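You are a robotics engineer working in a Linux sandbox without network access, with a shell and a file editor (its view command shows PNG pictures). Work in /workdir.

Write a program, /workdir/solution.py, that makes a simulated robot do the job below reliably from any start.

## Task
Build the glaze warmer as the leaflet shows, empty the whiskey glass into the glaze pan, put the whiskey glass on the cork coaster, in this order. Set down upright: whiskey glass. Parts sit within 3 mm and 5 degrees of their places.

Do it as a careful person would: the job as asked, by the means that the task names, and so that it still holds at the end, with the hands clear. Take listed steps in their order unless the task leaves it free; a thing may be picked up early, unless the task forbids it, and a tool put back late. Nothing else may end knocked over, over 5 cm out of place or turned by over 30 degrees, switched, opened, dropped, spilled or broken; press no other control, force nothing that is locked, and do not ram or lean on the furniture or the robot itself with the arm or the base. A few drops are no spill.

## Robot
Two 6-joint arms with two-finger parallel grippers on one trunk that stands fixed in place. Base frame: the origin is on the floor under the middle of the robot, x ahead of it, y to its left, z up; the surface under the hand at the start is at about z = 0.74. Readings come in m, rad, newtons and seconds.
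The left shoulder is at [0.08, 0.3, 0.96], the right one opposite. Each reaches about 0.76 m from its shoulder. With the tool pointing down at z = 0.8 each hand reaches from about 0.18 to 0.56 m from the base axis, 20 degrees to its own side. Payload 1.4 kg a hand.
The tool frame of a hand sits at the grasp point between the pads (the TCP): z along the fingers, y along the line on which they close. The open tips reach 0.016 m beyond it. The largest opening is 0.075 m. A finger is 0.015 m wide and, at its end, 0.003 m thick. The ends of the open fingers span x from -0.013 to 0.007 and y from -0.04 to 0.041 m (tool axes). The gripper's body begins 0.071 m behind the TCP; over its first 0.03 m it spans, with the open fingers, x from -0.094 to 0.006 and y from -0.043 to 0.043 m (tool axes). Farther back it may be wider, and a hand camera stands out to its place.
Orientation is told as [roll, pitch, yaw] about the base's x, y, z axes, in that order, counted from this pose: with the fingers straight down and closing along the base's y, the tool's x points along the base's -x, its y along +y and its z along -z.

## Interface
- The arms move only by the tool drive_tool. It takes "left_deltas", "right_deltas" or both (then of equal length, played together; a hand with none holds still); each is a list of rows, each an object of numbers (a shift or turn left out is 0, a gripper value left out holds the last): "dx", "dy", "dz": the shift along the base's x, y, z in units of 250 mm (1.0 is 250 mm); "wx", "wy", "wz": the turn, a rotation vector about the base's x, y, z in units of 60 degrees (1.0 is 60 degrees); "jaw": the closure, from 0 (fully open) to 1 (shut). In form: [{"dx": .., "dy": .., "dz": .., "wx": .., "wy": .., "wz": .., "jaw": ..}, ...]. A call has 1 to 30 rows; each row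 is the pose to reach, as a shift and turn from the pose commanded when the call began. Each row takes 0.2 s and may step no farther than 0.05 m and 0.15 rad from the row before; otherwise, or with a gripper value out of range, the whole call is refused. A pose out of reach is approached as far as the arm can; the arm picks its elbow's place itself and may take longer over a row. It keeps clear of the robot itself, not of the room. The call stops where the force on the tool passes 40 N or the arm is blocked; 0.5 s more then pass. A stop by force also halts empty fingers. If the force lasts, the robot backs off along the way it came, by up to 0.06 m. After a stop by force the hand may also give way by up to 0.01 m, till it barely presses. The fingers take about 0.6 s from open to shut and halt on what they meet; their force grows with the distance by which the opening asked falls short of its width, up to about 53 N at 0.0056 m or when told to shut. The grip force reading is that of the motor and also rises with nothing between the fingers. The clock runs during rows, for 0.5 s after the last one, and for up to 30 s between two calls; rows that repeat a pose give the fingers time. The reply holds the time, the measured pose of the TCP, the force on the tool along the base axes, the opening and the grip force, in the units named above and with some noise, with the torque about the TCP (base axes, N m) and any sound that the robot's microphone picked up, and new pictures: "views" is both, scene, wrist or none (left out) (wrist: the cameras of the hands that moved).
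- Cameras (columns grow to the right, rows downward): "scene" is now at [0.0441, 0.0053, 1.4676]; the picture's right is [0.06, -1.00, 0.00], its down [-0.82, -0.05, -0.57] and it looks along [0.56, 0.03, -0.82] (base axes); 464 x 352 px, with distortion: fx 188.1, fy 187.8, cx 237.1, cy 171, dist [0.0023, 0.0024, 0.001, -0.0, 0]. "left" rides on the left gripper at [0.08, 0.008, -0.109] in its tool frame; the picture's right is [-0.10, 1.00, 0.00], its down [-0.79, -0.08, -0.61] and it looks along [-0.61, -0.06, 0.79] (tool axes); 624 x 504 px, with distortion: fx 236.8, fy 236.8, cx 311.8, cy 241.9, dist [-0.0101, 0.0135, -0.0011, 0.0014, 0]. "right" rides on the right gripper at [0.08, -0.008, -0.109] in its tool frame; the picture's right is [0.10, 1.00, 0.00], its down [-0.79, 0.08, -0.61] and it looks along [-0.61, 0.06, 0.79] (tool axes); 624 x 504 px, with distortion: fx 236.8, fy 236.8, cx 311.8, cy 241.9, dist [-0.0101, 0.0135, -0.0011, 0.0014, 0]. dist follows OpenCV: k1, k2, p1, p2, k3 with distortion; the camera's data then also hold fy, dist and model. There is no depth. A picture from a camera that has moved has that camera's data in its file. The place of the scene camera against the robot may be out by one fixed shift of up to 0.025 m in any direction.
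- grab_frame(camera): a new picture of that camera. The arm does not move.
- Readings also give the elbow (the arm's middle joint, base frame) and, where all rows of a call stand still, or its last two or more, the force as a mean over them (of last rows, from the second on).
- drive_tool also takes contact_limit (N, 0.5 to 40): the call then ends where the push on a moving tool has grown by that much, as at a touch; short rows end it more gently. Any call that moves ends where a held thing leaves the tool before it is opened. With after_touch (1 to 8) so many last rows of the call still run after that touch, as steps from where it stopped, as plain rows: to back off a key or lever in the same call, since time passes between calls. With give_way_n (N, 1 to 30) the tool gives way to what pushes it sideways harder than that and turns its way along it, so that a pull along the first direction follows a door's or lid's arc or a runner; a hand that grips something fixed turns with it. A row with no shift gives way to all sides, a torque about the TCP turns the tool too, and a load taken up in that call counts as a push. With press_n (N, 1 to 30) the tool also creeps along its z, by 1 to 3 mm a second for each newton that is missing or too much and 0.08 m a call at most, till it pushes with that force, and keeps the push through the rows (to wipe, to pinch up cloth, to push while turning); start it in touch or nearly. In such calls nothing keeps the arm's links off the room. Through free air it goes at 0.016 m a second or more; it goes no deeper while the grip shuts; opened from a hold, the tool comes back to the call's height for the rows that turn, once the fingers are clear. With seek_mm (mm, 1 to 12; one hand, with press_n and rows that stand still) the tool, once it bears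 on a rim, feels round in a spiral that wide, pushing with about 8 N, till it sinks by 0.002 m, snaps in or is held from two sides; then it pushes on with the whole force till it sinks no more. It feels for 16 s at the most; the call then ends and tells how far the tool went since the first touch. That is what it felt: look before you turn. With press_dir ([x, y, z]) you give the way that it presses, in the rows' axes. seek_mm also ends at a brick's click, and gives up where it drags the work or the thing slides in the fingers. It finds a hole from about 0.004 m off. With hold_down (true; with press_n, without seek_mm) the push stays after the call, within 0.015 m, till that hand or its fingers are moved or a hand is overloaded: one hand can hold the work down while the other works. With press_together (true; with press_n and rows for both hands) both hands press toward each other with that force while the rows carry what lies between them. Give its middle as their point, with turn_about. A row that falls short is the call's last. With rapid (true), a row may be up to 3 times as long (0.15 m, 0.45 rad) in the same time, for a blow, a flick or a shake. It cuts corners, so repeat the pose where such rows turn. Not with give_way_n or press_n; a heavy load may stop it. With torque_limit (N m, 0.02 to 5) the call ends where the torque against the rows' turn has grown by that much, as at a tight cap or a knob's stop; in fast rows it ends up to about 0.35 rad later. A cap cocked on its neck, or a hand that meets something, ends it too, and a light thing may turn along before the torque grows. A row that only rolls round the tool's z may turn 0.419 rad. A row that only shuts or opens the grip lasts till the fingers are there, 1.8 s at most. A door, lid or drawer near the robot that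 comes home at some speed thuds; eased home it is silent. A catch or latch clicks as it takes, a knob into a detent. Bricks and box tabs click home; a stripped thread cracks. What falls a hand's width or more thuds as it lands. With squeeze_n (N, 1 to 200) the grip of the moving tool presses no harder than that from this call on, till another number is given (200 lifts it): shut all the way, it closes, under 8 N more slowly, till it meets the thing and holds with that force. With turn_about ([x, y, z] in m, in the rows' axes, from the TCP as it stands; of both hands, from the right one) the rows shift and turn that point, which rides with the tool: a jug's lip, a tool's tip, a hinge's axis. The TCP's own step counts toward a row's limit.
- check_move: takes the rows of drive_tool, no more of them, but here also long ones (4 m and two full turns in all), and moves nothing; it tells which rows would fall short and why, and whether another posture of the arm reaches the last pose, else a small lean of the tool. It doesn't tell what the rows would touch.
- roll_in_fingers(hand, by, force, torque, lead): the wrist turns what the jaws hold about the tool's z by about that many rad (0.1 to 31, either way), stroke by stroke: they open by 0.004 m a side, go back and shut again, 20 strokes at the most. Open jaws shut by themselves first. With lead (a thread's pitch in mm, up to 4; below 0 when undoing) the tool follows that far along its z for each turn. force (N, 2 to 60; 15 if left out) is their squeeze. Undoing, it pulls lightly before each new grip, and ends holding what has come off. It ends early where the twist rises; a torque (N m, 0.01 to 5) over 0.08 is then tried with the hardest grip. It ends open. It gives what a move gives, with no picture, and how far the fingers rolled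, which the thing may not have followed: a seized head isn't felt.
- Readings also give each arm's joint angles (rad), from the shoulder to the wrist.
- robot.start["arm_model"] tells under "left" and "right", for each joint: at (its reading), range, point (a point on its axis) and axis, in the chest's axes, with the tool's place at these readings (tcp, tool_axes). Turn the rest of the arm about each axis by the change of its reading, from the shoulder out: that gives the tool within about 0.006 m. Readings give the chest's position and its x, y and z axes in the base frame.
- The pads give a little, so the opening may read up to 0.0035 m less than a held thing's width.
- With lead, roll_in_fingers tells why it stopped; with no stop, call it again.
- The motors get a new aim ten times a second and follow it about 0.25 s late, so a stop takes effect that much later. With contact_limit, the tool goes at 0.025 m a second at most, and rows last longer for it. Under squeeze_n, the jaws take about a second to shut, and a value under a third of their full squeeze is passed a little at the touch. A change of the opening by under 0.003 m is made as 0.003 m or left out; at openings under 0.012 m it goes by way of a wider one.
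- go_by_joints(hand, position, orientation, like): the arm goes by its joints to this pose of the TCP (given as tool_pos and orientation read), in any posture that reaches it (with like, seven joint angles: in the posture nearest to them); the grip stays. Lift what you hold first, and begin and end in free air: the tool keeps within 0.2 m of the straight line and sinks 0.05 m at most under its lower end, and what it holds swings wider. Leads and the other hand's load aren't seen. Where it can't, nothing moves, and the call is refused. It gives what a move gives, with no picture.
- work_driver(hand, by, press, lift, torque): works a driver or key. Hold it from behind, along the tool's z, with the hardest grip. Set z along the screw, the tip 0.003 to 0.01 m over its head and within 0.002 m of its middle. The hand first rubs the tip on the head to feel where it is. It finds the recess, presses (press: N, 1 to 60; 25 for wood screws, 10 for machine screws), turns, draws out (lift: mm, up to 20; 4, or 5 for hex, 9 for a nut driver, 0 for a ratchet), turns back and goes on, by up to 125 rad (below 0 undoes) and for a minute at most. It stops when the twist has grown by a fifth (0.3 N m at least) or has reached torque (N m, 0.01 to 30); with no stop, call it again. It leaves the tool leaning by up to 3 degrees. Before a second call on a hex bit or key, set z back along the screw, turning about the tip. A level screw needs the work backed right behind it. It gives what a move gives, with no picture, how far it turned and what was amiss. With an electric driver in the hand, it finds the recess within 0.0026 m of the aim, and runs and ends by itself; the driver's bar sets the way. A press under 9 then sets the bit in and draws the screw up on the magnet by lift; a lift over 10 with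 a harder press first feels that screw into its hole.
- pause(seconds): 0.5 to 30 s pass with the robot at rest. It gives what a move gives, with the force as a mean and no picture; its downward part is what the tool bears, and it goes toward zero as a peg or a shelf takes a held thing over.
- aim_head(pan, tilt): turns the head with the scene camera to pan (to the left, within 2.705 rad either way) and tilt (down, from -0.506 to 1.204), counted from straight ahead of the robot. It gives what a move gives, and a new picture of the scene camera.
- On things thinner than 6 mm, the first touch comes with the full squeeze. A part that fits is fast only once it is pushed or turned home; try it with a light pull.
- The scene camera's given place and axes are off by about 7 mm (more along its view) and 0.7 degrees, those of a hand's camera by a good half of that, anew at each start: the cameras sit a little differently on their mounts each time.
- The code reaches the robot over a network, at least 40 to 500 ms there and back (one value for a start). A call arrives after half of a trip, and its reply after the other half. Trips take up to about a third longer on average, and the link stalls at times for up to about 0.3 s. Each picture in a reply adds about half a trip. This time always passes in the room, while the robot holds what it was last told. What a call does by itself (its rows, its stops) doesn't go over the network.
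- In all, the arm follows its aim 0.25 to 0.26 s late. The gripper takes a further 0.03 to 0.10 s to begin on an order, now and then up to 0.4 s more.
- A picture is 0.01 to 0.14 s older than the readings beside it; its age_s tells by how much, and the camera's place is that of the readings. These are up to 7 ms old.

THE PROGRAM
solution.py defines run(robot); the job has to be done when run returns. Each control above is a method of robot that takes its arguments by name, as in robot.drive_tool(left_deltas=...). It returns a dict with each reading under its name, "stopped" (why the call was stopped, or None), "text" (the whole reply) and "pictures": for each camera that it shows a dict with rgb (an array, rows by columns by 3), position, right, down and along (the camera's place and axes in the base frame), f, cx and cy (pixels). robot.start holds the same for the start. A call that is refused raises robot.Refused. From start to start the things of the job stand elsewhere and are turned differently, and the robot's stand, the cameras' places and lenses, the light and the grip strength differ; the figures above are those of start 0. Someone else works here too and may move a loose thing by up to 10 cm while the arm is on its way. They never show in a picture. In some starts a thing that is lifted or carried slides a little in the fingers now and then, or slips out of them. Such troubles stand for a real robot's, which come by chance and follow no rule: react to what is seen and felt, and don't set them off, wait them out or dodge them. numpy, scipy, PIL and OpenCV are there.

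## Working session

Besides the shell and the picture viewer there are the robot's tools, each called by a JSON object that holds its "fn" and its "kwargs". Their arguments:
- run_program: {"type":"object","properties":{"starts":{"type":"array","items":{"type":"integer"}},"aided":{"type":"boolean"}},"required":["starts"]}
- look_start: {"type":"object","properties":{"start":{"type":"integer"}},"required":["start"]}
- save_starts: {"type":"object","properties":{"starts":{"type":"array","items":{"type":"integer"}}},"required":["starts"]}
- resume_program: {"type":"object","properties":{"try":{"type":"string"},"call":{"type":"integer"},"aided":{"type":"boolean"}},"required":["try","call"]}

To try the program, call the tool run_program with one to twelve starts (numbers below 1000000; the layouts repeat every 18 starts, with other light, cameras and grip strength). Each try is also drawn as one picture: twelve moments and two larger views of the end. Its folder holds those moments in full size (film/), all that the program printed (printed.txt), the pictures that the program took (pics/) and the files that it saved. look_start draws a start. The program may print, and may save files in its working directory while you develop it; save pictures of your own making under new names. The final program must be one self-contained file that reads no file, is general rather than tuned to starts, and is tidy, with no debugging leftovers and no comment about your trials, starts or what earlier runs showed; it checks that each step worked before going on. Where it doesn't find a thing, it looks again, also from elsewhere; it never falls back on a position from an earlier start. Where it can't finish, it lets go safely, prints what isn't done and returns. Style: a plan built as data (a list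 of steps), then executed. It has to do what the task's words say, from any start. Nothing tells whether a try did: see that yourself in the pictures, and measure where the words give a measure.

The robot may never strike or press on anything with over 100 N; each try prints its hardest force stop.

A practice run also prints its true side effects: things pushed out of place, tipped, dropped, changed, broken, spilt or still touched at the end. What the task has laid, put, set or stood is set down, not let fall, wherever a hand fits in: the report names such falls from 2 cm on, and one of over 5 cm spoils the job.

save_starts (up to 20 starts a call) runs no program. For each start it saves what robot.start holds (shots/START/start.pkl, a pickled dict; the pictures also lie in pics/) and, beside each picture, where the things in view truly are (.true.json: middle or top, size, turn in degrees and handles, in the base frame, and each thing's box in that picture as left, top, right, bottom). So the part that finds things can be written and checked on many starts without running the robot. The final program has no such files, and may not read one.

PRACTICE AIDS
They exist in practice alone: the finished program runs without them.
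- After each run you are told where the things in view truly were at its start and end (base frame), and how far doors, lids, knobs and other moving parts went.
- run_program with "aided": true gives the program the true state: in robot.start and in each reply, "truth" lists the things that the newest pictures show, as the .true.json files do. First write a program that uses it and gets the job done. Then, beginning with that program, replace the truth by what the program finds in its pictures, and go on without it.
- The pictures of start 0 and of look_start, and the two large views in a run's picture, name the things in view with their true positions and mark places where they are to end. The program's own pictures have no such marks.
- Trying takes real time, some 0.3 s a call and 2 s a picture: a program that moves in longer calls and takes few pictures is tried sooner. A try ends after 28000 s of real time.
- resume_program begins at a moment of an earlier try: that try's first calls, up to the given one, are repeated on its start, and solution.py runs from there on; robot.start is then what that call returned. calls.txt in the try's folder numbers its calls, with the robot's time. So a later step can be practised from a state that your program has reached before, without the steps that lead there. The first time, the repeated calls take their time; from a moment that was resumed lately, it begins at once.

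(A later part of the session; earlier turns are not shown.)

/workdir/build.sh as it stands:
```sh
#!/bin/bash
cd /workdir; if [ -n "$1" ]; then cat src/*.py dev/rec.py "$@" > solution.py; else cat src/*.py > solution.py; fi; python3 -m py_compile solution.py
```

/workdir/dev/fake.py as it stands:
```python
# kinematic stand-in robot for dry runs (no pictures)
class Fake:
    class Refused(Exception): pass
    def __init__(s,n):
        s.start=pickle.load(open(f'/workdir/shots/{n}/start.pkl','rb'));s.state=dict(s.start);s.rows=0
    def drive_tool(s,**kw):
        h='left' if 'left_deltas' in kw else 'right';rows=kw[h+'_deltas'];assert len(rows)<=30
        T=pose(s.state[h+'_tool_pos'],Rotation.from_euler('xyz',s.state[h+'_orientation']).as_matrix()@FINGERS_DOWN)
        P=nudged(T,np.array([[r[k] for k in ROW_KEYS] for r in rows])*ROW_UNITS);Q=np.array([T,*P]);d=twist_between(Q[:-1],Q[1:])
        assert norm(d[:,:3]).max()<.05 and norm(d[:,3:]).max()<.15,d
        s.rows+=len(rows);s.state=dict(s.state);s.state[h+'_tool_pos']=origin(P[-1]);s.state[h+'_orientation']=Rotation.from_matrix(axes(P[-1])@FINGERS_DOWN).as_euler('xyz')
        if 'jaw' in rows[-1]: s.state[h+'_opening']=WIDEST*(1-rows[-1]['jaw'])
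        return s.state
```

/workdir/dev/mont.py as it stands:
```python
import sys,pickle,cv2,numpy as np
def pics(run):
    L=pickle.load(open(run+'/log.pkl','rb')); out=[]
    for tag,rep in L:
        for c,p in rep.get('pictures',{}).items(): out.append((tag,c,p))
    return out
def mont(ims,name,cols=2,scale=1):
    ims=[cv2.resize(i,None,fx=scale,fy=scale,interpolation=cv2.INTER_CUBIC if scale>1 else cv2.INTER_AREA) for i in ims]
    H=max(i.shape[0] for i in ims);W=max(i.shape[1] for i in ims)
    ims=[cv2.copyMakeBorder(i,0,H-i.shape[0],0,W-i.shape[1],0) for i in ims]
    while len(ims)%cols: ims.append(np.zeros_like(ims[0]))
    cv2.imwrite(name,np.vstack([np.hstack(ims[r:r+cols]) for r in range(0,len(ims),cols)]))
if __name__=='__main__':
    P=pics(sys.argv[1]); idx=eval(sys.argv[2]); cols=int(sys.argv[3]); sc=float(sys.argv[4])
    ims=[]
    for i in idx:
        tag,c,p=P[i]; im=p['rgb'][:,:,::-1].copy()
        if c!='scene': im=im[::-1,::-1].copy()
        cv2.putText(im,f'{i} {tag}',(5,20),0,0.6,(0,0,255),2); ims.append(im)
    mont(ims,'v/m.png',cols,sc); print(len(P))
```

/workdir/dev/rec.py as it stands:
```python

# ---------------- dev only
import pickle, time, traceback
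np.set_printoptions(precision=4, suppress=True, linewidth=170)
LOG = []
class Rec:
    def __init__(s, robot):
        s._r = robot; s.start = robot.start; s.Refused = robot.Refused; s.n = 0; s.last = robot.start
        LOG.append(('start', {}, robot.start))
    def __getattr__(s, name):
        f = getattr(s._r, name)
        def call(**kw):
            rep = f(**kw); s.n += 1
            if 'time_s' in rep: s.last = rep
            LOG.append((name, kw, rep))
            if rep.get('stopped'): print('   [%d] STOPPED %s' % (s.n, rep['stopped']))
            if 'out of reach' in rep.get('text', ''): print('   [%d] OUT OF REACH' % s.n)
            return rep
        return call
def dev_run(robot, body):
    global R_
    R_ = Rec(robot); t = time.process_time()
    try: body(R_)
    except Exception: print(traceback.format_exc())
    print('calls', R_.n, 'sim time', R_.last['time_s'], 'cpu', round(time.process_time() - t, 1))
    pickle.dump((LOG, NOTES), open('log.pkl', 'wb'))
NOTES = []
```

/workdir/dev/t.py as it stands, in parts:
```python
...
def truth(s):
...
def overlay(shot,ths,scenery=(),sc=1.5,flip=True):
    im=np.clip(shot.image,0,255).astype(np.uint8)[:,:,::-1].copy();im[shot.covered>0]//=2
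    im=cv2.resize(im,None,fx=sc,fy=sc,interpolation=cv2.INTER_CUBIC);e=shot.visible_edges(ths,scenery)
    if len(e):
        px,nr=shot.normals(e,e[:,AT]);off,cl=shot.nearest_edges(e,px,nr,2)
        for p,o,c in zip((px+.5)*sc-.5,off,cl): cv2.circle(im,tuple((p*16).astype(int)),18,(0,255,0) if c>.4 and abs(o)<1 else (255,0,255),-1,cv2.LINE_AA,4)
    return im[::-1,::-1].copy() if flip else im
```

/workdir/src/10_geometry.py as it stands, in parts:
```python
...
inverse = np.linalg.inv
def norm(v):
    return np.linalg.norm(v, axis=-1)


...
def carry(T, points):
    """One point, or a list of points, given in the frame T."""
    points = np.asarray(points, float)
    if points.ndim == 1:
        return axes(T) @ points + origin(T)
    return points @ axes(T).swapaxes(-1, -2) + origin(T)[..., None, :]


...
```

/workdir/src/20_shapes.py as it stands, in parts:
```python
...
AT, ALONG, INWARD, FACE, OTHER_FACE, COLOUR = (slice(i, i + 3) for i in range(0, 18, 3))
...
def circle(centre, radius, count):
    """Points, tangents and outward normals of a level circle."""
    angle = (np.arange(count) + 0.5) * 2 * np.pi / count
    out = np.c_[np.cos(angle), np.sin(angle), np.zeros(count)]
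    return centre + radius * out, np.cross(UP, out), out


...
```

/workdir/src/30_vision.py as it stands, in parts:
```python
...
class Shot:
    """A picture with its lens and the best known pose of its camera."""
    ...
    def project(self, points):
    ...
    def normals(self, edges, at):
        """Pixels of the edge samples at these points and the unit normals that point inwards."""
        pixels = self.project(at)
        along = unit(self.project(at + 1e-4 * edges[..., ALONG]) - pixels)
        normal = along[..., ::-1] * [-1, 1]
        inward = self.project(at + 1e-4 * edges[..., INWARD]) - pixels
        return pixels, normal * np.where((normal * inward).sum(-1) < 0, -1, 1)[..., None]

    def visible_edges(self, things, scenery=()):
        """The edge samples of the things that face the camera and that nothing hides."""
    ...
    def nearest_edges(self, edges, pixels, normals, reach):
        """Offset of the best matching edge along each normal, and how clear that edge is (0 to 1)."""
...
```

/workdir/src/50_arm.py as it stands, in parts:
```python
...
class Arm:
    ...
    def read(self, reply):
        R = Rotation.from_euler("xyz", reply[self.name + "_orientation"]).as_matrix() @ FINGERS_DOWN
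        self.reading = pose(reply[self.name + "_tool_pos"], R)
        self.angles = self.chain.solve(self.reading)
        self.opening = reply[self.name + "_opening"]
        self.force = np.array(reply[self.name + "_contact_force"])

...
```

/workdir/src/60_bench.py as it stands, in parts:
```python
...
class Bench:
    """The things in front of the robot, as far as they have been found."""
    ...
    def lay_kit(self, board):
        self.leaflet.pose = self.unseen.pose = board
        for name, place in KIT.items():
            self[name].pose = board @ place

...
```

{"fn": "run_program", "kwargs": {"starts": [0,1,3,6,7,8,9,11,12,14,16,17], "aided": true}}

```text
start 0: the program ran to its end; ended at 31 s after 17 calls; force stops 0; side effects: none; picture: runs/008_start0/film.png
truly, at the start (base frame, m): fuel can middle [0.361, -0.005, 0.772], turned -108.0 degrees; side frame middle [0.308, -0.165, 0.797], turned 0.0 degrees; side frame middle [0.356, -0.165, 0.797], turned 0.0 degrees; top plate middle [0.512, -0.17, 0.774], turned -90.0 degrees; glaze pan middle [0.482, 0.343, 0.784], turned 85.0 degrees; whiskey glass middle [0.303, 0.127, 0.792], turned -143.0 degrees; cork coaster middle [0.294, 0.284, 0.755], turned 160.0 degrees; warmer base middle [0.502, 0.015, 0.76], turned -90.0 degrees; white prep board middle [0.442, 0.015, 0.754], turned -90.0 degrees
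truly, at the end (base frame, m): fuel can middle [0.361, -0.005, 0.772], turned -108.0 degrees; side frame middle [0.308, -0.165, 0.797], turned 0.0 degrees; side frame middle [0.356, -0.165, 0.797], turned 0.0 degrees; top plate middle [0.512, -0.17, 0.774], turned -90.0 degrees; glaze pan middle [0.482, 0.343, 0.784], turned 85.0 degrees; whiskey glass middle [0.303, 0.127, 0.792], turned -143.0 degrees; cork coaster middle [0.294, 0.284, 0.755], turned 160.0 degrees; white prep board middle [0.442, 0.015, 0.754], turned -90.0 degrees; warmer base middle [0.502, 0.015, 0.76], turned -90.0 degrees
right [ 0.0755 -0.0012 -0.1093]
left [ 0.0769  0.0083 -0.1074]
[np.True_, np.True_, np.True_, np.True_, np.True_, np.True_]
[ 0.0044  0.0005 -0.0069 -0.0383  0.0518 -0.0613 -0.0166  0.0146  0.0016 -0.0006 -0.      0.002   0.0004  0.0006 -0.0003 -0.0003  0.0012 -0.0006  0.003   0.0001  0.
  0.0005  0.      0.0001  0.      0.0014]
[-0.0023 -0.0016 -0.0091 -0.0483  0.0046 -0.0187 -0.0126  0.0114 -0.0004  0.0011 -0.001  -0.001   0.0009  0.0002 -0.0003  0.0003  0.0002 -0.0002  0.0054  0.0025 -0.
  0.     -0.      0.0001  0.      0.    ]
calls 17 sim time 31.2 cpu 2.4

start 1: the program ran to its end; ended at 39 s after 17 calls; force stops 0; side effects: none; picture: runs/008_start1/film.png
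truly, at the start (base frame, m): fuel can middle [0.39, -0.183, 0.772], turned -121.0 degrees; side frame middle [0.408, -0.315, 0.797], turned 0.0 degrees; side frame middle [0.456, -0.315, 0.797], turned 0.0 degrees; top plate middle [0.612, -0.32, 0.774], turned -90.0 degrees; glaze pan middle [0.568, 0.05, 0.794], turned -180.0 degrees; whiskey glass middle [0.379, -0.008, 0.792], turned -100.0 degrees; cork coaster middle [0.42, 0.097, 0.755], turned -90.0 degrees; white prep board middle [0.542, -0.135, 0.754], turned -90.0 degrees; warmer base middle [0.602, -0.135, 0.76], turned -90.0 degrees
truly, at the end (base frame, m): fuel can middle [0.39, -0.183, 0.772], turned -121.0 degrees; side frame middle [0.408, -0.315, 0.797], turned 0.0 degrees; side frame middle [0.456, -0.315, 0.797], turned 0.0 degrees; top plate middle [0.612, -0.32, 0.774], turned -90.0 degrees; glaze pan middle [0.568, 0.05, 0.794], turned -180.0 degrees; whiskey glass middle [0.379, -0.008, 0.792], turned -100.0 degrees; cork coaster middle [0.42, 0.097, 0.755], turned -90.0 degrees; white prep board middle [0.542, -0.135, 0.754], turned -90.0 degrees; warmer base middle [0.602, -0.135, 0.76], turned -90.0 degrees; glaze warmer leaflet middle [0.841, -0.089, 0.873], turned -87.0 degrees
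right [ 0.0751 -0.0045 -0.1088]
left [ 0.076   0.0122 -0.1062]
[np.True_, np.True_, np.True_, np.True_, np.True_, np.True_]
[-0.0053  0.0051  0.0046  0.0473 -0.0023  0.0402  0.018  -0.0067  0.002  -0.0006  0.0001 -0.0023  0.0002  0.0003 -0.0003 -0.001   0.      0.0002 -0.0001  0.0002 -0.0003
  0.0002 -0.     -0.0006  0.0014  0.0001]
[ 0.0062  0.0025  0.0032  0.0154  0.0294 -0.02    0.0101 -0.0051 -0.      0.0017 -0.0011  0.0028 -0.0004 -0.0002  0.     -0.0007  0.0009 -0.0001 -0.0001 -0.0012 -0.
  0.     -0.0001  0.      0.      0.    ]
calls 17 sim time 39.0 cpu 2.2

start 3: the program ran to its end; ended at 36 s after 17 calls; force stops 0; side effects: none; picture: runs/008_start3/film.png
truly, at the start (base frame, m): fuel can middle [0.329, -0.084, 0.772], turned 12.0 degrees; side frame middle [0.358, -0.215, 0.797], turned 0.0 degrees; side frame middle [0.406, -0.215, 0.797], turned 0.0 degrees; top plate middle [0.562, -0.22, 0.774], turned -90.0 degrees; glaze pan middle [0.496, 0.193, 0.794], turned -89.0 degrees; whiskey glass middle [0.423, -0.052, 0.792], turned -24.0 degrees; cork coaster middle [0.37, 0.197, 0.755], turned -90.0 degrees; white prep board middle [0.492, -0.035, 0.754], turned -90.0 degrees; warmer base middle [0.552, -0.035, 0.76], turned -90.0 degrees
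truly, at the end (base frame, m): fuel can middle [0.329, -0.084, 0.772], turned 12.0 degrees; side frame middle [0.358, -0.215, 0.797], turned 0.0 degrees; side frame middle [0.406, -0.215, 0.797], turned 0.0 degrees; top plate middle [0.562, -0.22, 0.774], turned -90.0 degrees; glaze pan middle [0.496, 0.193, 0.794], turned -89.0 degrees; whiskey glass middle [0.423, -0.052, 0.792], turned -24.0 degrees; cork coaster middle [0.37, 0.197, 0.755], turned -90.0 degrees; white prep board middle [0.492, -0.035, 0.754], turned -90.0 degrees; warmer base middle [0.552, -0.035, 0.76], turned -90.0 degrees
right [ 0.0786 -0.0085 -0.1071]
left [ 0.073   0.0072 -0.1078]
[np.True_, np.True_, np.True_, np.True_, np.True_, np.True_]
[-0.0028 -0.0019  0.0053  0.0258  0.0352  0.0225 -0.0044  0.0133  0.0001 -0.0021 -0.0028 -0.0013 -0.0001  0.0006 -0.0001 -0.     -0.0007  0.0001 -0.0117  0.0059 -0.0007
 -0.0003 -0.0006 -0.004  -0.0002  0.0009]
[-0.003   0.0007 -0.0032 -0.0099 -0.0105  0.0132 -0.008   0.0089  0.0008  0.0001 -0.     -0.0013  0.     -0.0009 -0.0004  0.0014  0.0002  0.0002  0.0111  0.0049 -0.
  0.      0.      0.      0.      0.    ]
calls 17 sim time 36.0 cpu 2.5

start 6: the program ran to its end; ended at 33 s after 17 calls; force stops 0; side effects: none; picture: runs/008_start6/film.png
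truly, at the start (base frame, m): fuel can middle [0.308, -0.004, 0.772], turned 0.0 degrees; side frame middle [0.308, -0.215, 0.797], turned 0.0 degrees; side frame middle [0.356, -0.215, 0.797], turned 0.0 degrees; top plate middle [0.512, -0.22, 0.774], turned -90.0 degrees; glaze pan middle [0.5, 0.223, 0.794], turned 100.0 degrees; whiskey glass middle [0.366, 0.109, 0.792], turned -37.0 degrees; cork coaster middle [0.339, 0.23, 0.755], turned 143.0 degrees; white prep board middle [0.442, -0.035, 0.754], turned -90.0 degrees; warmer base middle [0.502, -0.035, 0.76], turned -90.0 degrees
truly, at the end (base frame, m): fuel can middle [0.308, -0.004, 0.772], turned 0.0 degrees; side frame middle [0.308, -0.215, 0.797], turned 0.0 degrees; side frame middle [0.356, -0.215, 0.797], turned 0.0 degrees; top plate middle [0.512, -0.22, 0.774], turned -90.0 degrees; glaze pan middle [0.5, 0.223, 0.794], turned 100.0 degrees; whiskey glass middle [0.366, 0.109, 0.792], turned -37.0 degrees; cork coaster middle [0.339, 0.23, 0.755], turned 143.0 degrees; warmer base middle [0.502, -0.035, 0.76], turned -90.0 degrees; white prep board middle [0.442, -0.035, 0.754], turned -90.0 degrees; glaze warmer leaflet middle [0.763, 0.012, 0.873], turned -95.0 degrees
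right [ 0.0749 -0.0068 -0.105 ]
left [ 0.0815  0.0046 -0.1083]
[np.True_, np.True_, np.True_, np.True_, np.True_, np.True_]
[ 0.0006  0.0005 -0.0008 -0.0049 -0.0075 -0.0132  0.0067  0.0056  0.0007 -0.0005 -0.0007  0.0003  0.0003 -0.0001 -0.0005  0.     -0.0004 -0.0001  0.0085  0.003   0.
 -0.0008 -0.0008 -0.0031  0.0002 -0.0009]
[-0.0019  0.0014  0.004   0.0333 -0.0325  0.018   0.0144  0.0046  0.0005  0.0021 -0.0005 -0.0008  0.0005  0.0003 -0.0002 -0.0004 -0.0006  0.0001 -0.0005  0.0026  0.
  0.     -0.      0.0001  0.0001  0.    ]
calls 17 sim time 32.6 cpu 2.4

start 7: the program ran to its end; ended at 35 s after 17 calls; force stops 0; side effects: none; picture: runs/008_start7/film.png
truly, at the start (base frame, m): fuel can middle [0.427, -0.11, 0.772], turned -16.0 degrees; side frame middle [0.358, -0.265, 0.797], turned 0.0 degrees; side frame middle [0.406, -0.265, 0.797], turned 0.0 degrees; top plate middle [0.562, -0.27, 0.774], turned -90.0 degrees; glaze pan middle [0.539, 0.161, 0.794], turned 91.0 degrees; whiskey glass middle [0.422, 0.025, 0.792], turned -105.0 degrees; cork coaster middle [0.363, 0.183, 0.755], turned 68.0 degrees; white prep board middle [0.492, -0.085, 0.754], turned -90.0 degrees; warmer base middle [0.552, -0.085, 0.76], turned -90.0 degrees
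truly, at the end (base frame, m): fuel can middle [0.427, -0.11, 0.772], turned -16.0 degrees; side frame middle [0.358, -0.265, 0.797], turned 0.0 degrees; side frame middle [0.406, -0.265, 0.797], turned 0.0 degrees; top plate middle [0.562, -0.27, 0.774], turned -90.0 degrees; glaze pan middle [0.539, 0.161, 0.794], turned 91.0 degrees; whiskey glass middle [0.422, 0.025, 0.792], turned -105.0 degrees; cork coaster middle [0.363, 0.183, 0.755], turned 68.0 degrees; white prep board middle [0.492, -0.085, 0.754], turned -90.0 degrees; warmer base middle [0.552, -0.085, 0.76], turned -90.0 degrees
right [ 0.0794 -0.0083 -0.1131]
left [ 0.0835  0.0101 -0.11  ]
[np.True_, np.True_, np.True_, np.True_, np.True_, np.True_]
[-0.0137  0.0013  0.0007  0.0099 -0.0191  0.0458  0.0095  0.023   0.0011 -0.0008 -0.0005 -0.0061  0.0002  0.     -0.0007  0.0006 -0.0002  0.0003 -0.0071  0.0048 -0.0005
  0.0006 -0.0002 -0.0007  0.0003  0.0014]
[-0.0054  0.0034 -0.0034  0.0133 -0.0093  0.0123  0.0161  0.023  -0.0005  0.0027 -0.0027 -0.0024 -0.0002 -0.0012 -0.0004  0.0019 -0.0025  0.0003  0.0037  0.0033 -0.0001
  0.     -0.0001  0.0002  0.0001 -0.0001]
calls 17 sim time 34.3 cpu 2.2

start 8: the program ran to its end; ended at 39 s after 17 calls; force stops 0; side effects: none; picture: runs/008_start8/film.png
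truly, at the start (base frame, m): fuel can middle [0.287, -0.152, 0.772], turned 171.0 degrees; side frame middle [0.308, -0.265, 0.797], turned 0.0 degrees; side frame middle [0.356, -0.265, 0.797], turned 0.0 degrees; top plate middle [0.512, -0.27, 0.774], turned -90.0 degrees; glaze pan middle [0.468, 0.1, 0.794], turned -180.0 degrees; whiskey glass middle [0.316, 0.06, 0.792], turned -179.0 degrees; cork coaster middle [0.304, 0.203, 0.753], turned 0.0 degrees; white prep board middle [0.442, -0.085, 0.754], turned -90.0 degrees; warmer base middle [0.502, -0.085, 0.76], turned -90.0 degrees; glaze warmer leaflet middle [0.768, -0.063, 0.873], turned -101.0 degrees
truly, at the end (base frame, m): fuel can middle [0.287, -0.152, 0.772], turned 171.0 degrees; side frame middle [0.308, -0.265, 0.797], turned 0.0 degrees; side frame middle [0.356, -0.265, 0.797], turned 0.0 degrees; top plate middle [0.512, -0.27, 0.774], turned -90.0 degrees; glaze pan middle [0.468, 0.1, 0.794], turned -180.0 degrees; whiskey glass middle [0.316, 0.06, 0.792], turned -179.0 degrees; cork coaster middle [0.304, 0.203, 0.753], turned 0.0 degrees; warmer base middle [0.502, -0.085, 0.76], turned -90.0 degrees; white prep board middle [0.442, -0.085, 0.754], turned -90.0 degrees; glaze warmer leaflet middle [0.768, -0.063, 0.873], turned -101.0 degrees
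right [ 0.0779 -0.0085 -0.1105]
left [ 0.0838  0.0102 -0.114 ]
[np.True_, np.True_, np.True_, np.True_, np.True_, np.True_]
[-0.0047  0.0033  0.0061  0.0332 -0.0256 -0.0702  0.0137 -0.0079  0.0012 -0.0011 -0.001  -0.0021 -0.0013  0.0008  0.     -0.0009 -0.0037 -0.0007  0.012  -0.0001  0.0007
 -0.0008 -0.0011 -0.0031  0.0012 -0.0018]
[-0.0052 -0.0004  0.0006 -0.011  -0.0114  0.0395  0.0054 -0.0086 -0.0006  0.0013 -0.0019 -0.0023  0.0003 -0.0006  0.     -0.0006 -0.0007  0.0004  0.0037  0.0006 -0.0001
 -0.      0.0001 -0.     -0.     -0.0003]
calls 17 sim time 38.0 cpu 2.4

start 9: the program ran to its end; ended at 35 s after 17 calls; force stops 0; side effects: none; picture: runs/008_start9/film.png
truly, at the start (base frame, m): fuel can middle [0.436, -0.18, 0.772], turned 86.0 degrees; side frame middle [0.408, -0.315, 0.797], turned 0.0 degrees; side frame middle [0.456, -0.315, 0.797], turned 0.0 degrees; top plate middle [0.612, -0.32, 0.774], turned -90.0 degrees; glaze pan middle [0.583, 0.18, 0.787], turned 41.0 degrees; whiskey glass middle [0.376, -0.091, 0.792], turned -118.0 degrees; cork coaster middle [0.389, 0.111, 0.755], turned 103.0 degrees; white prep board middle [0.542, -0.135, 0.754], turned -90.0 degrees; warmer base middle [0.602, -0.135, 0.76], turned -90.0 degrees
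truly, at the end (base frame, m): fuel can middle [0.436, -0.18, 0.772], turned 86.0 degrees; side frame middle [0.408, -0.315, 0.797], turned 0.0 degrees; side frame middle [0.456, -0.315, 0.797], turned 0.0 degrees; top plate middle [0.612, -0.32, 0.774], turned -90.0 degrees; glaze pan middle [0.583, 0.18, 0.787], turned 41.0 degrees; whiskey glass middle [0.376, -0.091, 0.792], turned -118.0 degrees; cork coaster middle [0.389, 0.111, 0.755], turned 103.0 degrees; white prep board middle [0.542, -0.135, 0.754], turned -90.0 degrees; warmer base middle [0.602, -0.135, 0.76], turned -90.0 degrees
right [ 0.0845 -0.0093 -0.1151]
left [ 0.0827  0.0114 -0.1101]
[np.True_, np.True_, np.True_, np.True_, np.True_, np.True_]
[-0.0003  0.0047  0.0086  0.0677 -0.0086 -0.0046  0.0208  0.0072  0.0021  0.0004  0.0001 -0.0001 -0.     -0.0003 -0.0002  0.0023  0.0002  0.      0.0016  0.0005 -0.0001
 -0.0009 -0.     -0.0004 -0.0006  0.    ]
[ 0.0087 -0.0017 -0.0004 -0.0127  0.0411 -0.0242 -0.0017  0.0112 -0.001   0.0018 -0.0017  0.0039 -0.0004  0.0002  0.0001 -0.0011 -0.0015 -0.0002  0.0008 -0.0024 -0.
  0.     -0.0001  0.0001  0.      0.0001]
calls 17 sim time 34.3 cpu 2.2

start 11: the program ran to its end; ended at 35 s after 17 calls; force stops 0; side effects: none; picture: runs/008_start11/film.png
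truly, at the start (base frame, m): fuel can middle [0.298, -0.167, 0.772], turned 94.0 degrees; side frame middle [0.308, -0.265, 0.797], turned 0.0 degrees; side frame middle [0.356, -0.265, 0.797], turned 0.0 degrees; top plate middle [0.512, -0.27, 0.774], turned -90.0 degrees; glaze pan middle [0.468, 0.1, 0.794], turned -180.0 degrees; whiskey glass middle [0.327, 0.015, 0.792], turned -90.0 degrees; cork coaster middle [0.287, 0.112, 0.755], turned -70.0 degrees; white prep board middle [0.442, -0.085, 0.754], turned -90.0 degrees; warmer base middle [0.502, -0.085, 0.76], turned -90.0 degrees; glaze warmer leaflet middle [0.743, -0.085, 0.873], turned -88.0 degrees
truly, at the end (base frame, m): fuel can middle [0.298, -0.167, 0.772], turned 94.0 degrees; side frame middle [0.308, -0.265, 0.797], turned 0.0 degrees; side frame middle [0.356, -0.265, 0.797], turned 0.0 degrees; top plate middle [0.512, -0.27, 0.774], turned -90.0 degrees; glaze pan middle [0.468, 0.1, 0.794], turned -180.0 degrees; whiskey glass middle [0.327, 0.015, 0.792], turned -90.0 degrees; cork coaster middle [0.287, 0.112, 0.755], turned -70.0 degrees; white prep board middle [0.442, -0.085, 0.754], turned -90.0 degrees; warmer base middle [0.502, -0.085, 0.76], turned -90.0 degrees
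right [ 0.0791 -0.0103 -0.1059]
left [ 0.0792  0.0094 -0.1044]
[np.True_, np.True_, np.True_, np.True_, np.True_, np.True_]
[ 0.0006 -0.0035  0.0018  0.0103  0.002  -0.0005  0.0127 -0.0026 -0.0001 -0.0014 -0.0018  0.0003 -0.0003  0.0004 -0.0001  0.0006 -0.0013 -0.0001 -0.0088  0.003  -0.0004
 -0.0004 -0.0003 -0.002  -0.      0.0006]
[ 0.0028  0.0097  0.0078  0.0478 -0.0343 -0.0438  0.0228 -0.0067  0.0034  0.0009  0.0001  0.0013 -0.0003 -0.0031 -0.0006 -0.0039 -0.0014  0.0002  0.0046 -0.0037 -0.0001
 -0.      0.     -0.     -0.0001 -0.0001]
calls 17 sim time 34.8 cpu 2.4

start 12: the program ran to its end; ended at 38 s after 17 calls; force stops 0; side effects: none; picture: runs/008_start12/film.png
truly, at the start (base frame, m): fuel can middle [0.226, -0.118, 0.772], turned -164.0 degrees; side frame middle [0.258, -0.315, 0.797], turned 0.0 degrees; side frame middle [0.306, -0.315, 0.797], turned 0.0 degrees; top plate middle [0.462, -0.32, 0.774], turned -90.0 degrees; glaze pan middle [0.418, 0.05, 0.794], turned -180.0 degrees; whiskey glass middle [0.227, 0.003, 0.792], turned -150.0 degrees; cork coaster middle [0.27, 0.097, 0.755], turned -90.0 degrees; white prep board middle [0.392, -0.135, 0.754], turned -90.0 degrees; warmer base middle [0.452, -0.135, 0.76], turned -90.0 degrees; glaze warmer leaflet middle [0.709, -0.105, 0.873], turned -84.0 degrees
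truly, at the end (base frame, m): fuel can middle [0.226, -0.118, 0.772], turned -164.0 degrees; side frame middle [0.258, -0.315, 0.797], turned 0.0 degrees; side frame middle [0.306, -0.315, 0.797], turned 0.0 degrees; top plate middle [0.462, -0.32, 0.774], turned -90.0 degrees; glaze pan middle [0.418, 0.05, 0.794], turned -180.0 degrees; whiskey glass middle [0.227, 0.003, 0.792], turned -150.0 degrees; cork coaster middle [0.27, 0.097, 0.755], turned -90.0 degrees; white prep board middle [0.392, -0.135, 0.754], turned -90.0 degrees; warmer base middle [0.452, -0.135, 0.76], turned -90.0 degrees
right [ 0.0877 -0.0097 -0.1105]
left [ 0.0835  0.0055 -0.1093]
[np.True_, np.True_, np.True_, np.True_, np.True_, np.True_]
[ 0.0047 -0.0032 -0.0002 -0.0068  0.0127 -0.0244 -0.009   0.0059  0.0008 -0.0008 -0.0002  0.0021 -0.0007  0.0003 -0.0001  0.0004 -0.0004 -0.0002  0.003   0.0032  0.0002
  0.     -0.0004 -0.0006 -0.0011  0.0023]
[-0.0013 -0.0014  0.0033  0.0148 -0.0148  0.0168 -0.0056  0.0049 -0.0007  0.0021 -0.002  -0.0006 -0.0001 -0.0008  0.      0.0007 -0.0009  0.0003 -0.0038  0.0017 -0.0001
 -0.      0.      0.      0.     -0.0003]
calls 17 sim time 37.6 cpu 2.5

start 14: the program ran to its end; ended at 34 s after 17 calls; force stops 0; side effects: none; picture: runs/008_start14/film.png
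truly, at the start (base frame, m): fuel can middle [0.349, -0.049, 0.772], turned 129.0 degrees; side frame middle [0.358, -0.165, 0.797], turned 0.0 degrees; side frame middle [0.406, -0.165, 0.797], turned 0.0 degrees; top plate middle [0.562, -0.17, 0.774], turned -90.0 degrees; glaze pan middle [0.542, 0.289, 0.794], turned 77.0 degrees; whiskey glass middle [0.343, 0.107, 0.792], turned 144.0 degrees; cork coaster middle [0.37, 0.247, 0.755], turned -90.0 degrees; white prep board middle [0.492, 0.015, 0.754], turned -90.0 degrees; warmer base middle [0.552, 0.015, 0.76], turned -90.0 degrees
truly, at the end (base frame, m): fuel can middle [0.349, -0.049, 0.772], turned 129.0 degrees; side frame middle [0.358, -0.165, 0.797], turned 0.0 degrees; side frame middle [0.406, -0.165, 0.797], turned 0.0 degrees; top plate middle [0.562, -0.17, 0.774], turned -90.0 degrees; glaze pan middle [0.542, 0.289, 0.794], turned 77.0 degrees; whiskey glass middle [0.343, 0.107, 0.792], turned 144.0 degrees; cork coaster middle [0.37, 0.247, 0.755], turned -90.0 degrees; white prep board middle [0.492, 0.015, 0.754], turned -90.0 degrees; warmer base middle [0.552, 0.015, 0.76], turned -90.0 degrees; glaze warmer leaflet middle [0.821, 0.042, 0.873], turned -88.0 degrees
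right [ 0.082  -0.0042 -0.1126]
left [ 0.0765  0.0067 -0.1124]
[np.True_, np.True_, np.True_, np.True_, np.True_, np.True_]
[-0.0074 -0.0027 -0.003  -0.0258 -0.0272  0.0197 -0.0093  0.0057  0.0001 -0.0008 -0.002  -0.0033  0.0001 -0.0001  0.0002  0.0001 -0.0001  0.0002  0.0045  0.0019  0.0004
 -0.0002 -0.0013 -0.0025 -0.0008 -0.0008]
[-0.0067 -0.0016  0.0072  0.0459 -0.0362 -0.0043  0.0116  0.0065 -0.0006  0.0027 -0.0022 -0.003  -0.0005 -0.0005  0.0004 -0.0011 -0.004   0.0001 -0.0043 -0.0002 -0.0001
  0.0001 -0.      0.0001  0.      0.    ]
calls 17 sim time 33.7 cpu 2.4

start 16: the program ran to its end; ended at 41 s after 17 calls; force stops 0; side effects: none; picture: runs/008_start16/film.png
truly, at the start (base frame, m): fuel can middle [0.501, 0.094, 0.772], turned 20.0 degrees; side frame middle [0.358, -0.215, 0.797], turned 0.0 degrees; side frame middle [0.406, -0.215, 0.797], turned 0.0 degrees; top plate middle [0.562, -0.22, 0.774], turned -90.0 degrees; glaze pan middle [0.54, 0.289, 0.784], turned 105.0 degrees; whiskey glass middle [0.377, 0.065, 0.792], turned -90.0 degrees; cork coaster middle [0.37, 0.197, 0.755], turned -90.0 degrees; white prep board middle [0.492, -0.035, 0.754], turned -90.0 degrees; warmer base middle [0.552, -0.035, 0.76], turned -90.0 degrees
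truly, at the end (base frame, m): fuel can middle [0.501, 0.094, 0.772], turned 20.0 degrees; side frame middle [0.358, -0.215, 0.797], turned 0.0 degrees; side frame middle [0.406, -0.215, 0.797], turned 0.0 degrees; top plate middle [0.562, -0.22, 0.774], turned -90.0 degrees; glaze pan middle [0.54, 0.289, 0.784], turned 105.0 degrees; whiskey glass middle [0.377, 0.065, 0.792], turned -90.0 degrees; cork coaster middle [0.37, 0.197, 0.755], turned -90.0 degrees; warmer base middle [0.552, -0.035, 0.76], turned -90.0 degrees; white prep board middle [0.492, -0.035, 0.754], turned -90.0 degrees; glaze warmer leaflet middle [0.805, -0.074, 0.873], turned -95.0 degrees
right [ 0.077  -0.003  -0.1065]
left [ 0.0822  0.0095 -0.1093]
[np.True_, np.True_, np.True_, np.True_, np.True_, np.True_]
[ 0.0132  0.0002 -0.0024  0.0076  0.0252 -0.0683 -0.0054 -0.012   0.0005 -0.0007 -0.0009  0.0058 -0.0003  0.0006 -0.0001 -0.0028 -0.0004 -0.0006  0.009   0.0024 -0.0004
  0.0001 -0.0002 -0.0029  0.001   0.0013]
[ 0.0103 -0.0004  0.0003  0.007  -0.0224 -0.0346 -0.0164 -0.0169 -0.0003  0.0017 -0.0027  0.0046  0.0003 -0.0003  0.      0.0017 -0.0008 -0.0002  0.0087  0.0019 -0.
  0.     -0.      0.0002  0.     -0.    ]
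calls 17 sim time 40.0 cpu 2.3

start 17: the program ran to its end; ended at 33 s after 17 calls; force stops 0; side effects: none; picture: runs/008_start17/film.png
truly, at the start (base frame, m): fuel can middle [0.317, -0.055, 0.772], turned -40.0 degrees; side frame middle [0.258, -0.165, 0.797], turned 0.0 degrees; side frame middle [0.306, -0.165, 0.797], turned 0.0 degrees; top plate middle [0.462, -0.17, 0.774], turned -90.0 degrees; glaze pan middle [0.418, 0.2, 0.794], turned -180.0 degrees; whiskey glass middle [0.289, 0.082, 0.792], turned 76.0 degrees; cork coaster middle [0.241, 0.227, 0.755], turned 27.0 degrees; warmer base middle [0.452, 0.015, 0.76], turned -90.0 degrees; white prep board middle [0.392, 0.015, 0.754], turned -90.0 degrees; glaze warmer leaflet middle [0.713, 0.025, 0.873], turned -82.0 degrees
truly, at the end (base frame, m): fuel can middle [0.317, -0.055, 0.772], turned -40.0 degrees; side frame middle [0.258, -0.165, 0.797], turned 0.0 degrees; side frame middle [0.306, -0.165, 0.797], turned 0.0 degrees; top plate middle [0.462, -0.17, 0.774], turned -90.0 degrees; glaze pan middle [0.418, 0.2, 0.794], turned -180.0 degrees; whiskey glass middle [0.289, 0.082, 0.792], turned 76.0 degrees; cork coaster middle [0.241, 0.227, 0.755], turned 27.0 degrees; white prep board middle [0.392, 0.015, 0.754], turned -90.0 degrees; warmer base middle [0.452, 0.015, 0.76], turned -90.0 degrees
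right [ 0.0869 -0.0059 -0.1114]
left [ 0.0804  0.0082 -0.1102]
[np.True_, np.True_, np.True_, np.True_, np.True_, np.True_]
[ 0.0079  0.0031 -0.0075 -0.024   0.0341 -0.0762 -0.0037  0.0062  0.0019 -0.0008 -0.0012  0.0035 -0.0002 -0.0001 -0.0004  0.0012 -0.001  -0.0005  0.0008  0.0015 -0.0002
  0.0001 -0.0002 -0.0012 -0.0006  0.0009]
[ 0.005  -0.0023  0.0025  0.0245 -0.0096 -0.0218  0.0067  0.0023 -0.0001  0.0026 -0.0026  0.0022  0.0007  0.0001 -0.0002 -0.0009 -0.0016 -0.0002 -0.0009  0.0046 -0.
  0.0001 -0.      0.0002 -0.      0.    ]
calls 17 sim time 32.8 cpu 2.5
```

```bash
cd /workdir; export OMP_NUM_THREADS=1 OPENBLAS_NUM_THREADS=1
cat >> dev/t.py <<'E'
def load(run): return pickle.load(open(glob.glob(f'/workdir/runs/{run}')[0]+'/log.pkl','rb'))
def survey(s):
    L,N=load(f'008_start{s}');P=[p for n,k,r in L[1:] for c,p in r.get('pictures',{}).items() if c!='scene']
    shots=[]
    for p,(T,cov) in zip(P,N[0][0]):
        sh=Shot(p);sh.pose=T;sh.covered=cov;shots.append(sh)
    b=Bench();b.lay_kit(N[0][1]);W=N[0][1]@inverse(truth(s)['board'])
    return b,shots,{n:W@T for n,T in truth(s).items()}
E
cat > dev/b3.py <<'E'
exec(open('/workdir/dev/t.py').read())
ims=[]
for s in eval(sys.argv[1]):
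    b,shots,T=survey(s)
    for n in('can','glass','coaster','pan'): b[n].pose=T[n]
    ims+=[overlay(sh,b.scenery,b.scenery,1) for sh in shots]
mont(ims,'v/m.png',3,.9)
E
python3 dev/b3.py "[9,8]"
```

```text
(no output)
```

View /workdir/v/m.png

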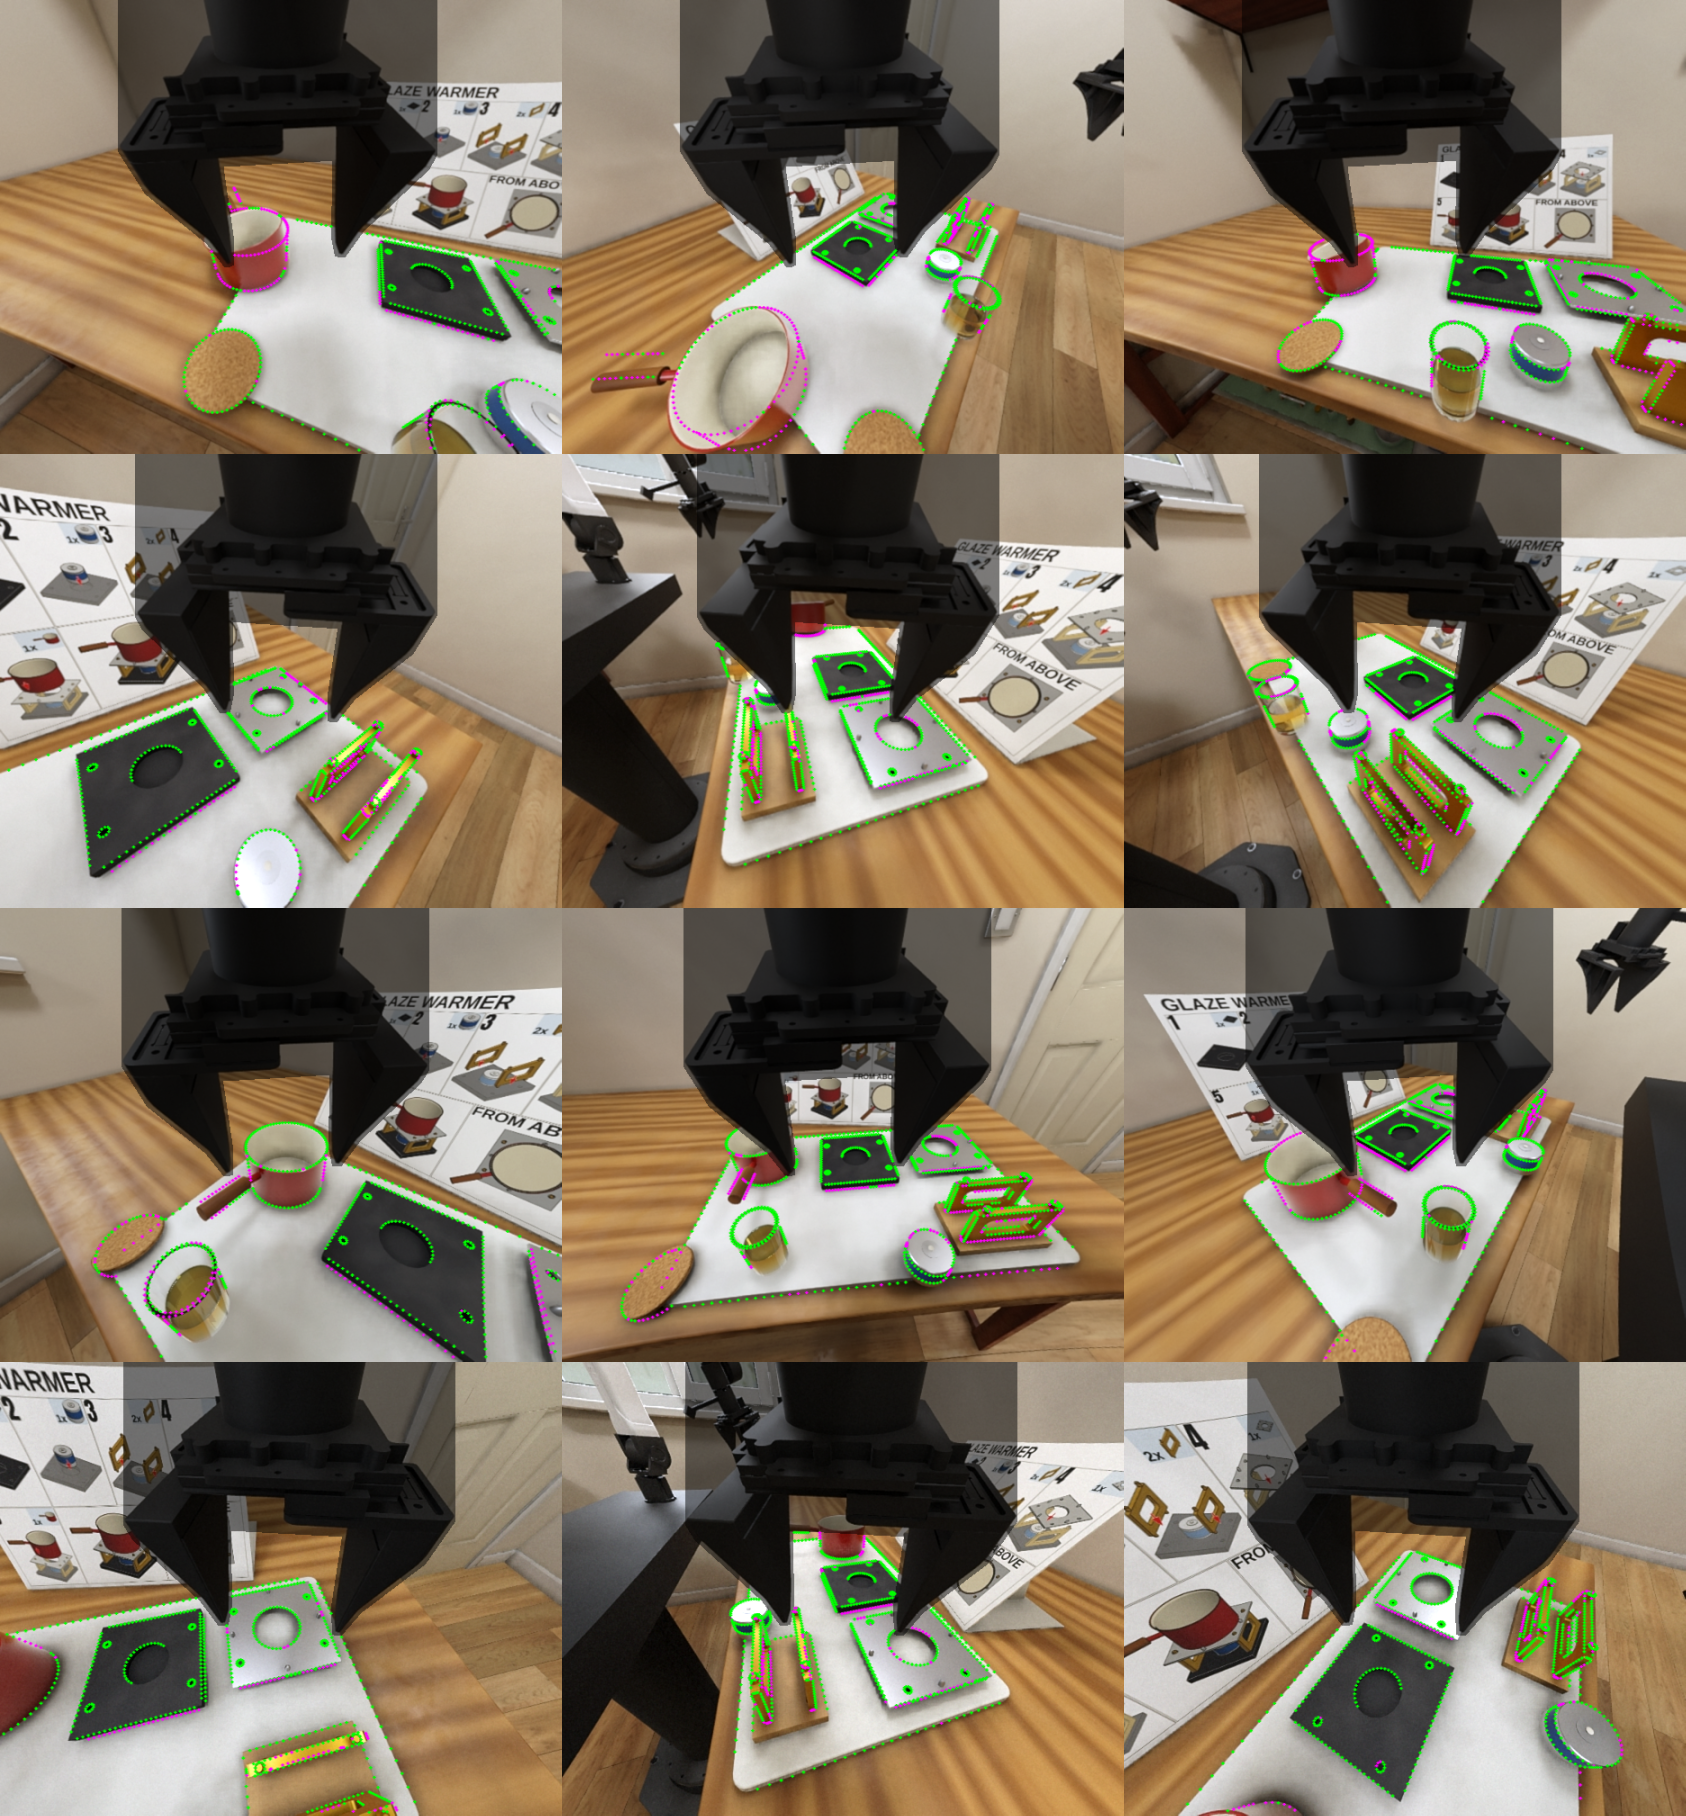

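```bash
cd /workdir; export OMP_NUM_THREADS=1 OPENBLAS_NUM_THREADS=1; cat >> dev/t.py <<'E'
def zoom(sh,ths,point,size,scenery=(),out=400):
    p=sh.project(np.asarray(point,float));w=size*237/norm(sh.eye-point);sc=out/w
    M=np.array([[-sc,0,out/2+sc*p[0]],[0,-sc,out/2+sc*p[1]]])
    im=cv2.warpAffine(np.clip(sh.image,0,255).astype(np.uint8)[:,:,::-1],M,(out,out),flags=cv2.INTER_CUBIC)
    e=sh.visible_edges(ths,scenery) if ths else []
    if len(e):
        px,nr=sh.normals(e,e[:,AT]);off,cl=sh.nearest_edges(e,px,nr,2)
        for q,o,c in zip(px@M[:,:2].T+M[:,2],off,cl): cv2.circle(im,tuple((q*16).astype(int)),22,(0,255,0) if c>.4 and abs(o)<1 else (255,0,255),-1,cv2.LINE_AA,4)
    return im
E
cat > dev/b4.py <<'E'
exec(open('/workdir/dev/t.py').read())
ims=[]
for s in (8,1,6,3):
    b,shots,T=survey(s);b['pan'].pose=T['pan']
    ims+=[zoom(sh,[b['pan']],carry(T['pan'],[.06,0,.06]),.24) for sh in shots[:3]]
mont(ims,'v/m.png',4,1)
E
python3 dev/b4.py
```

```text
(no output)
```

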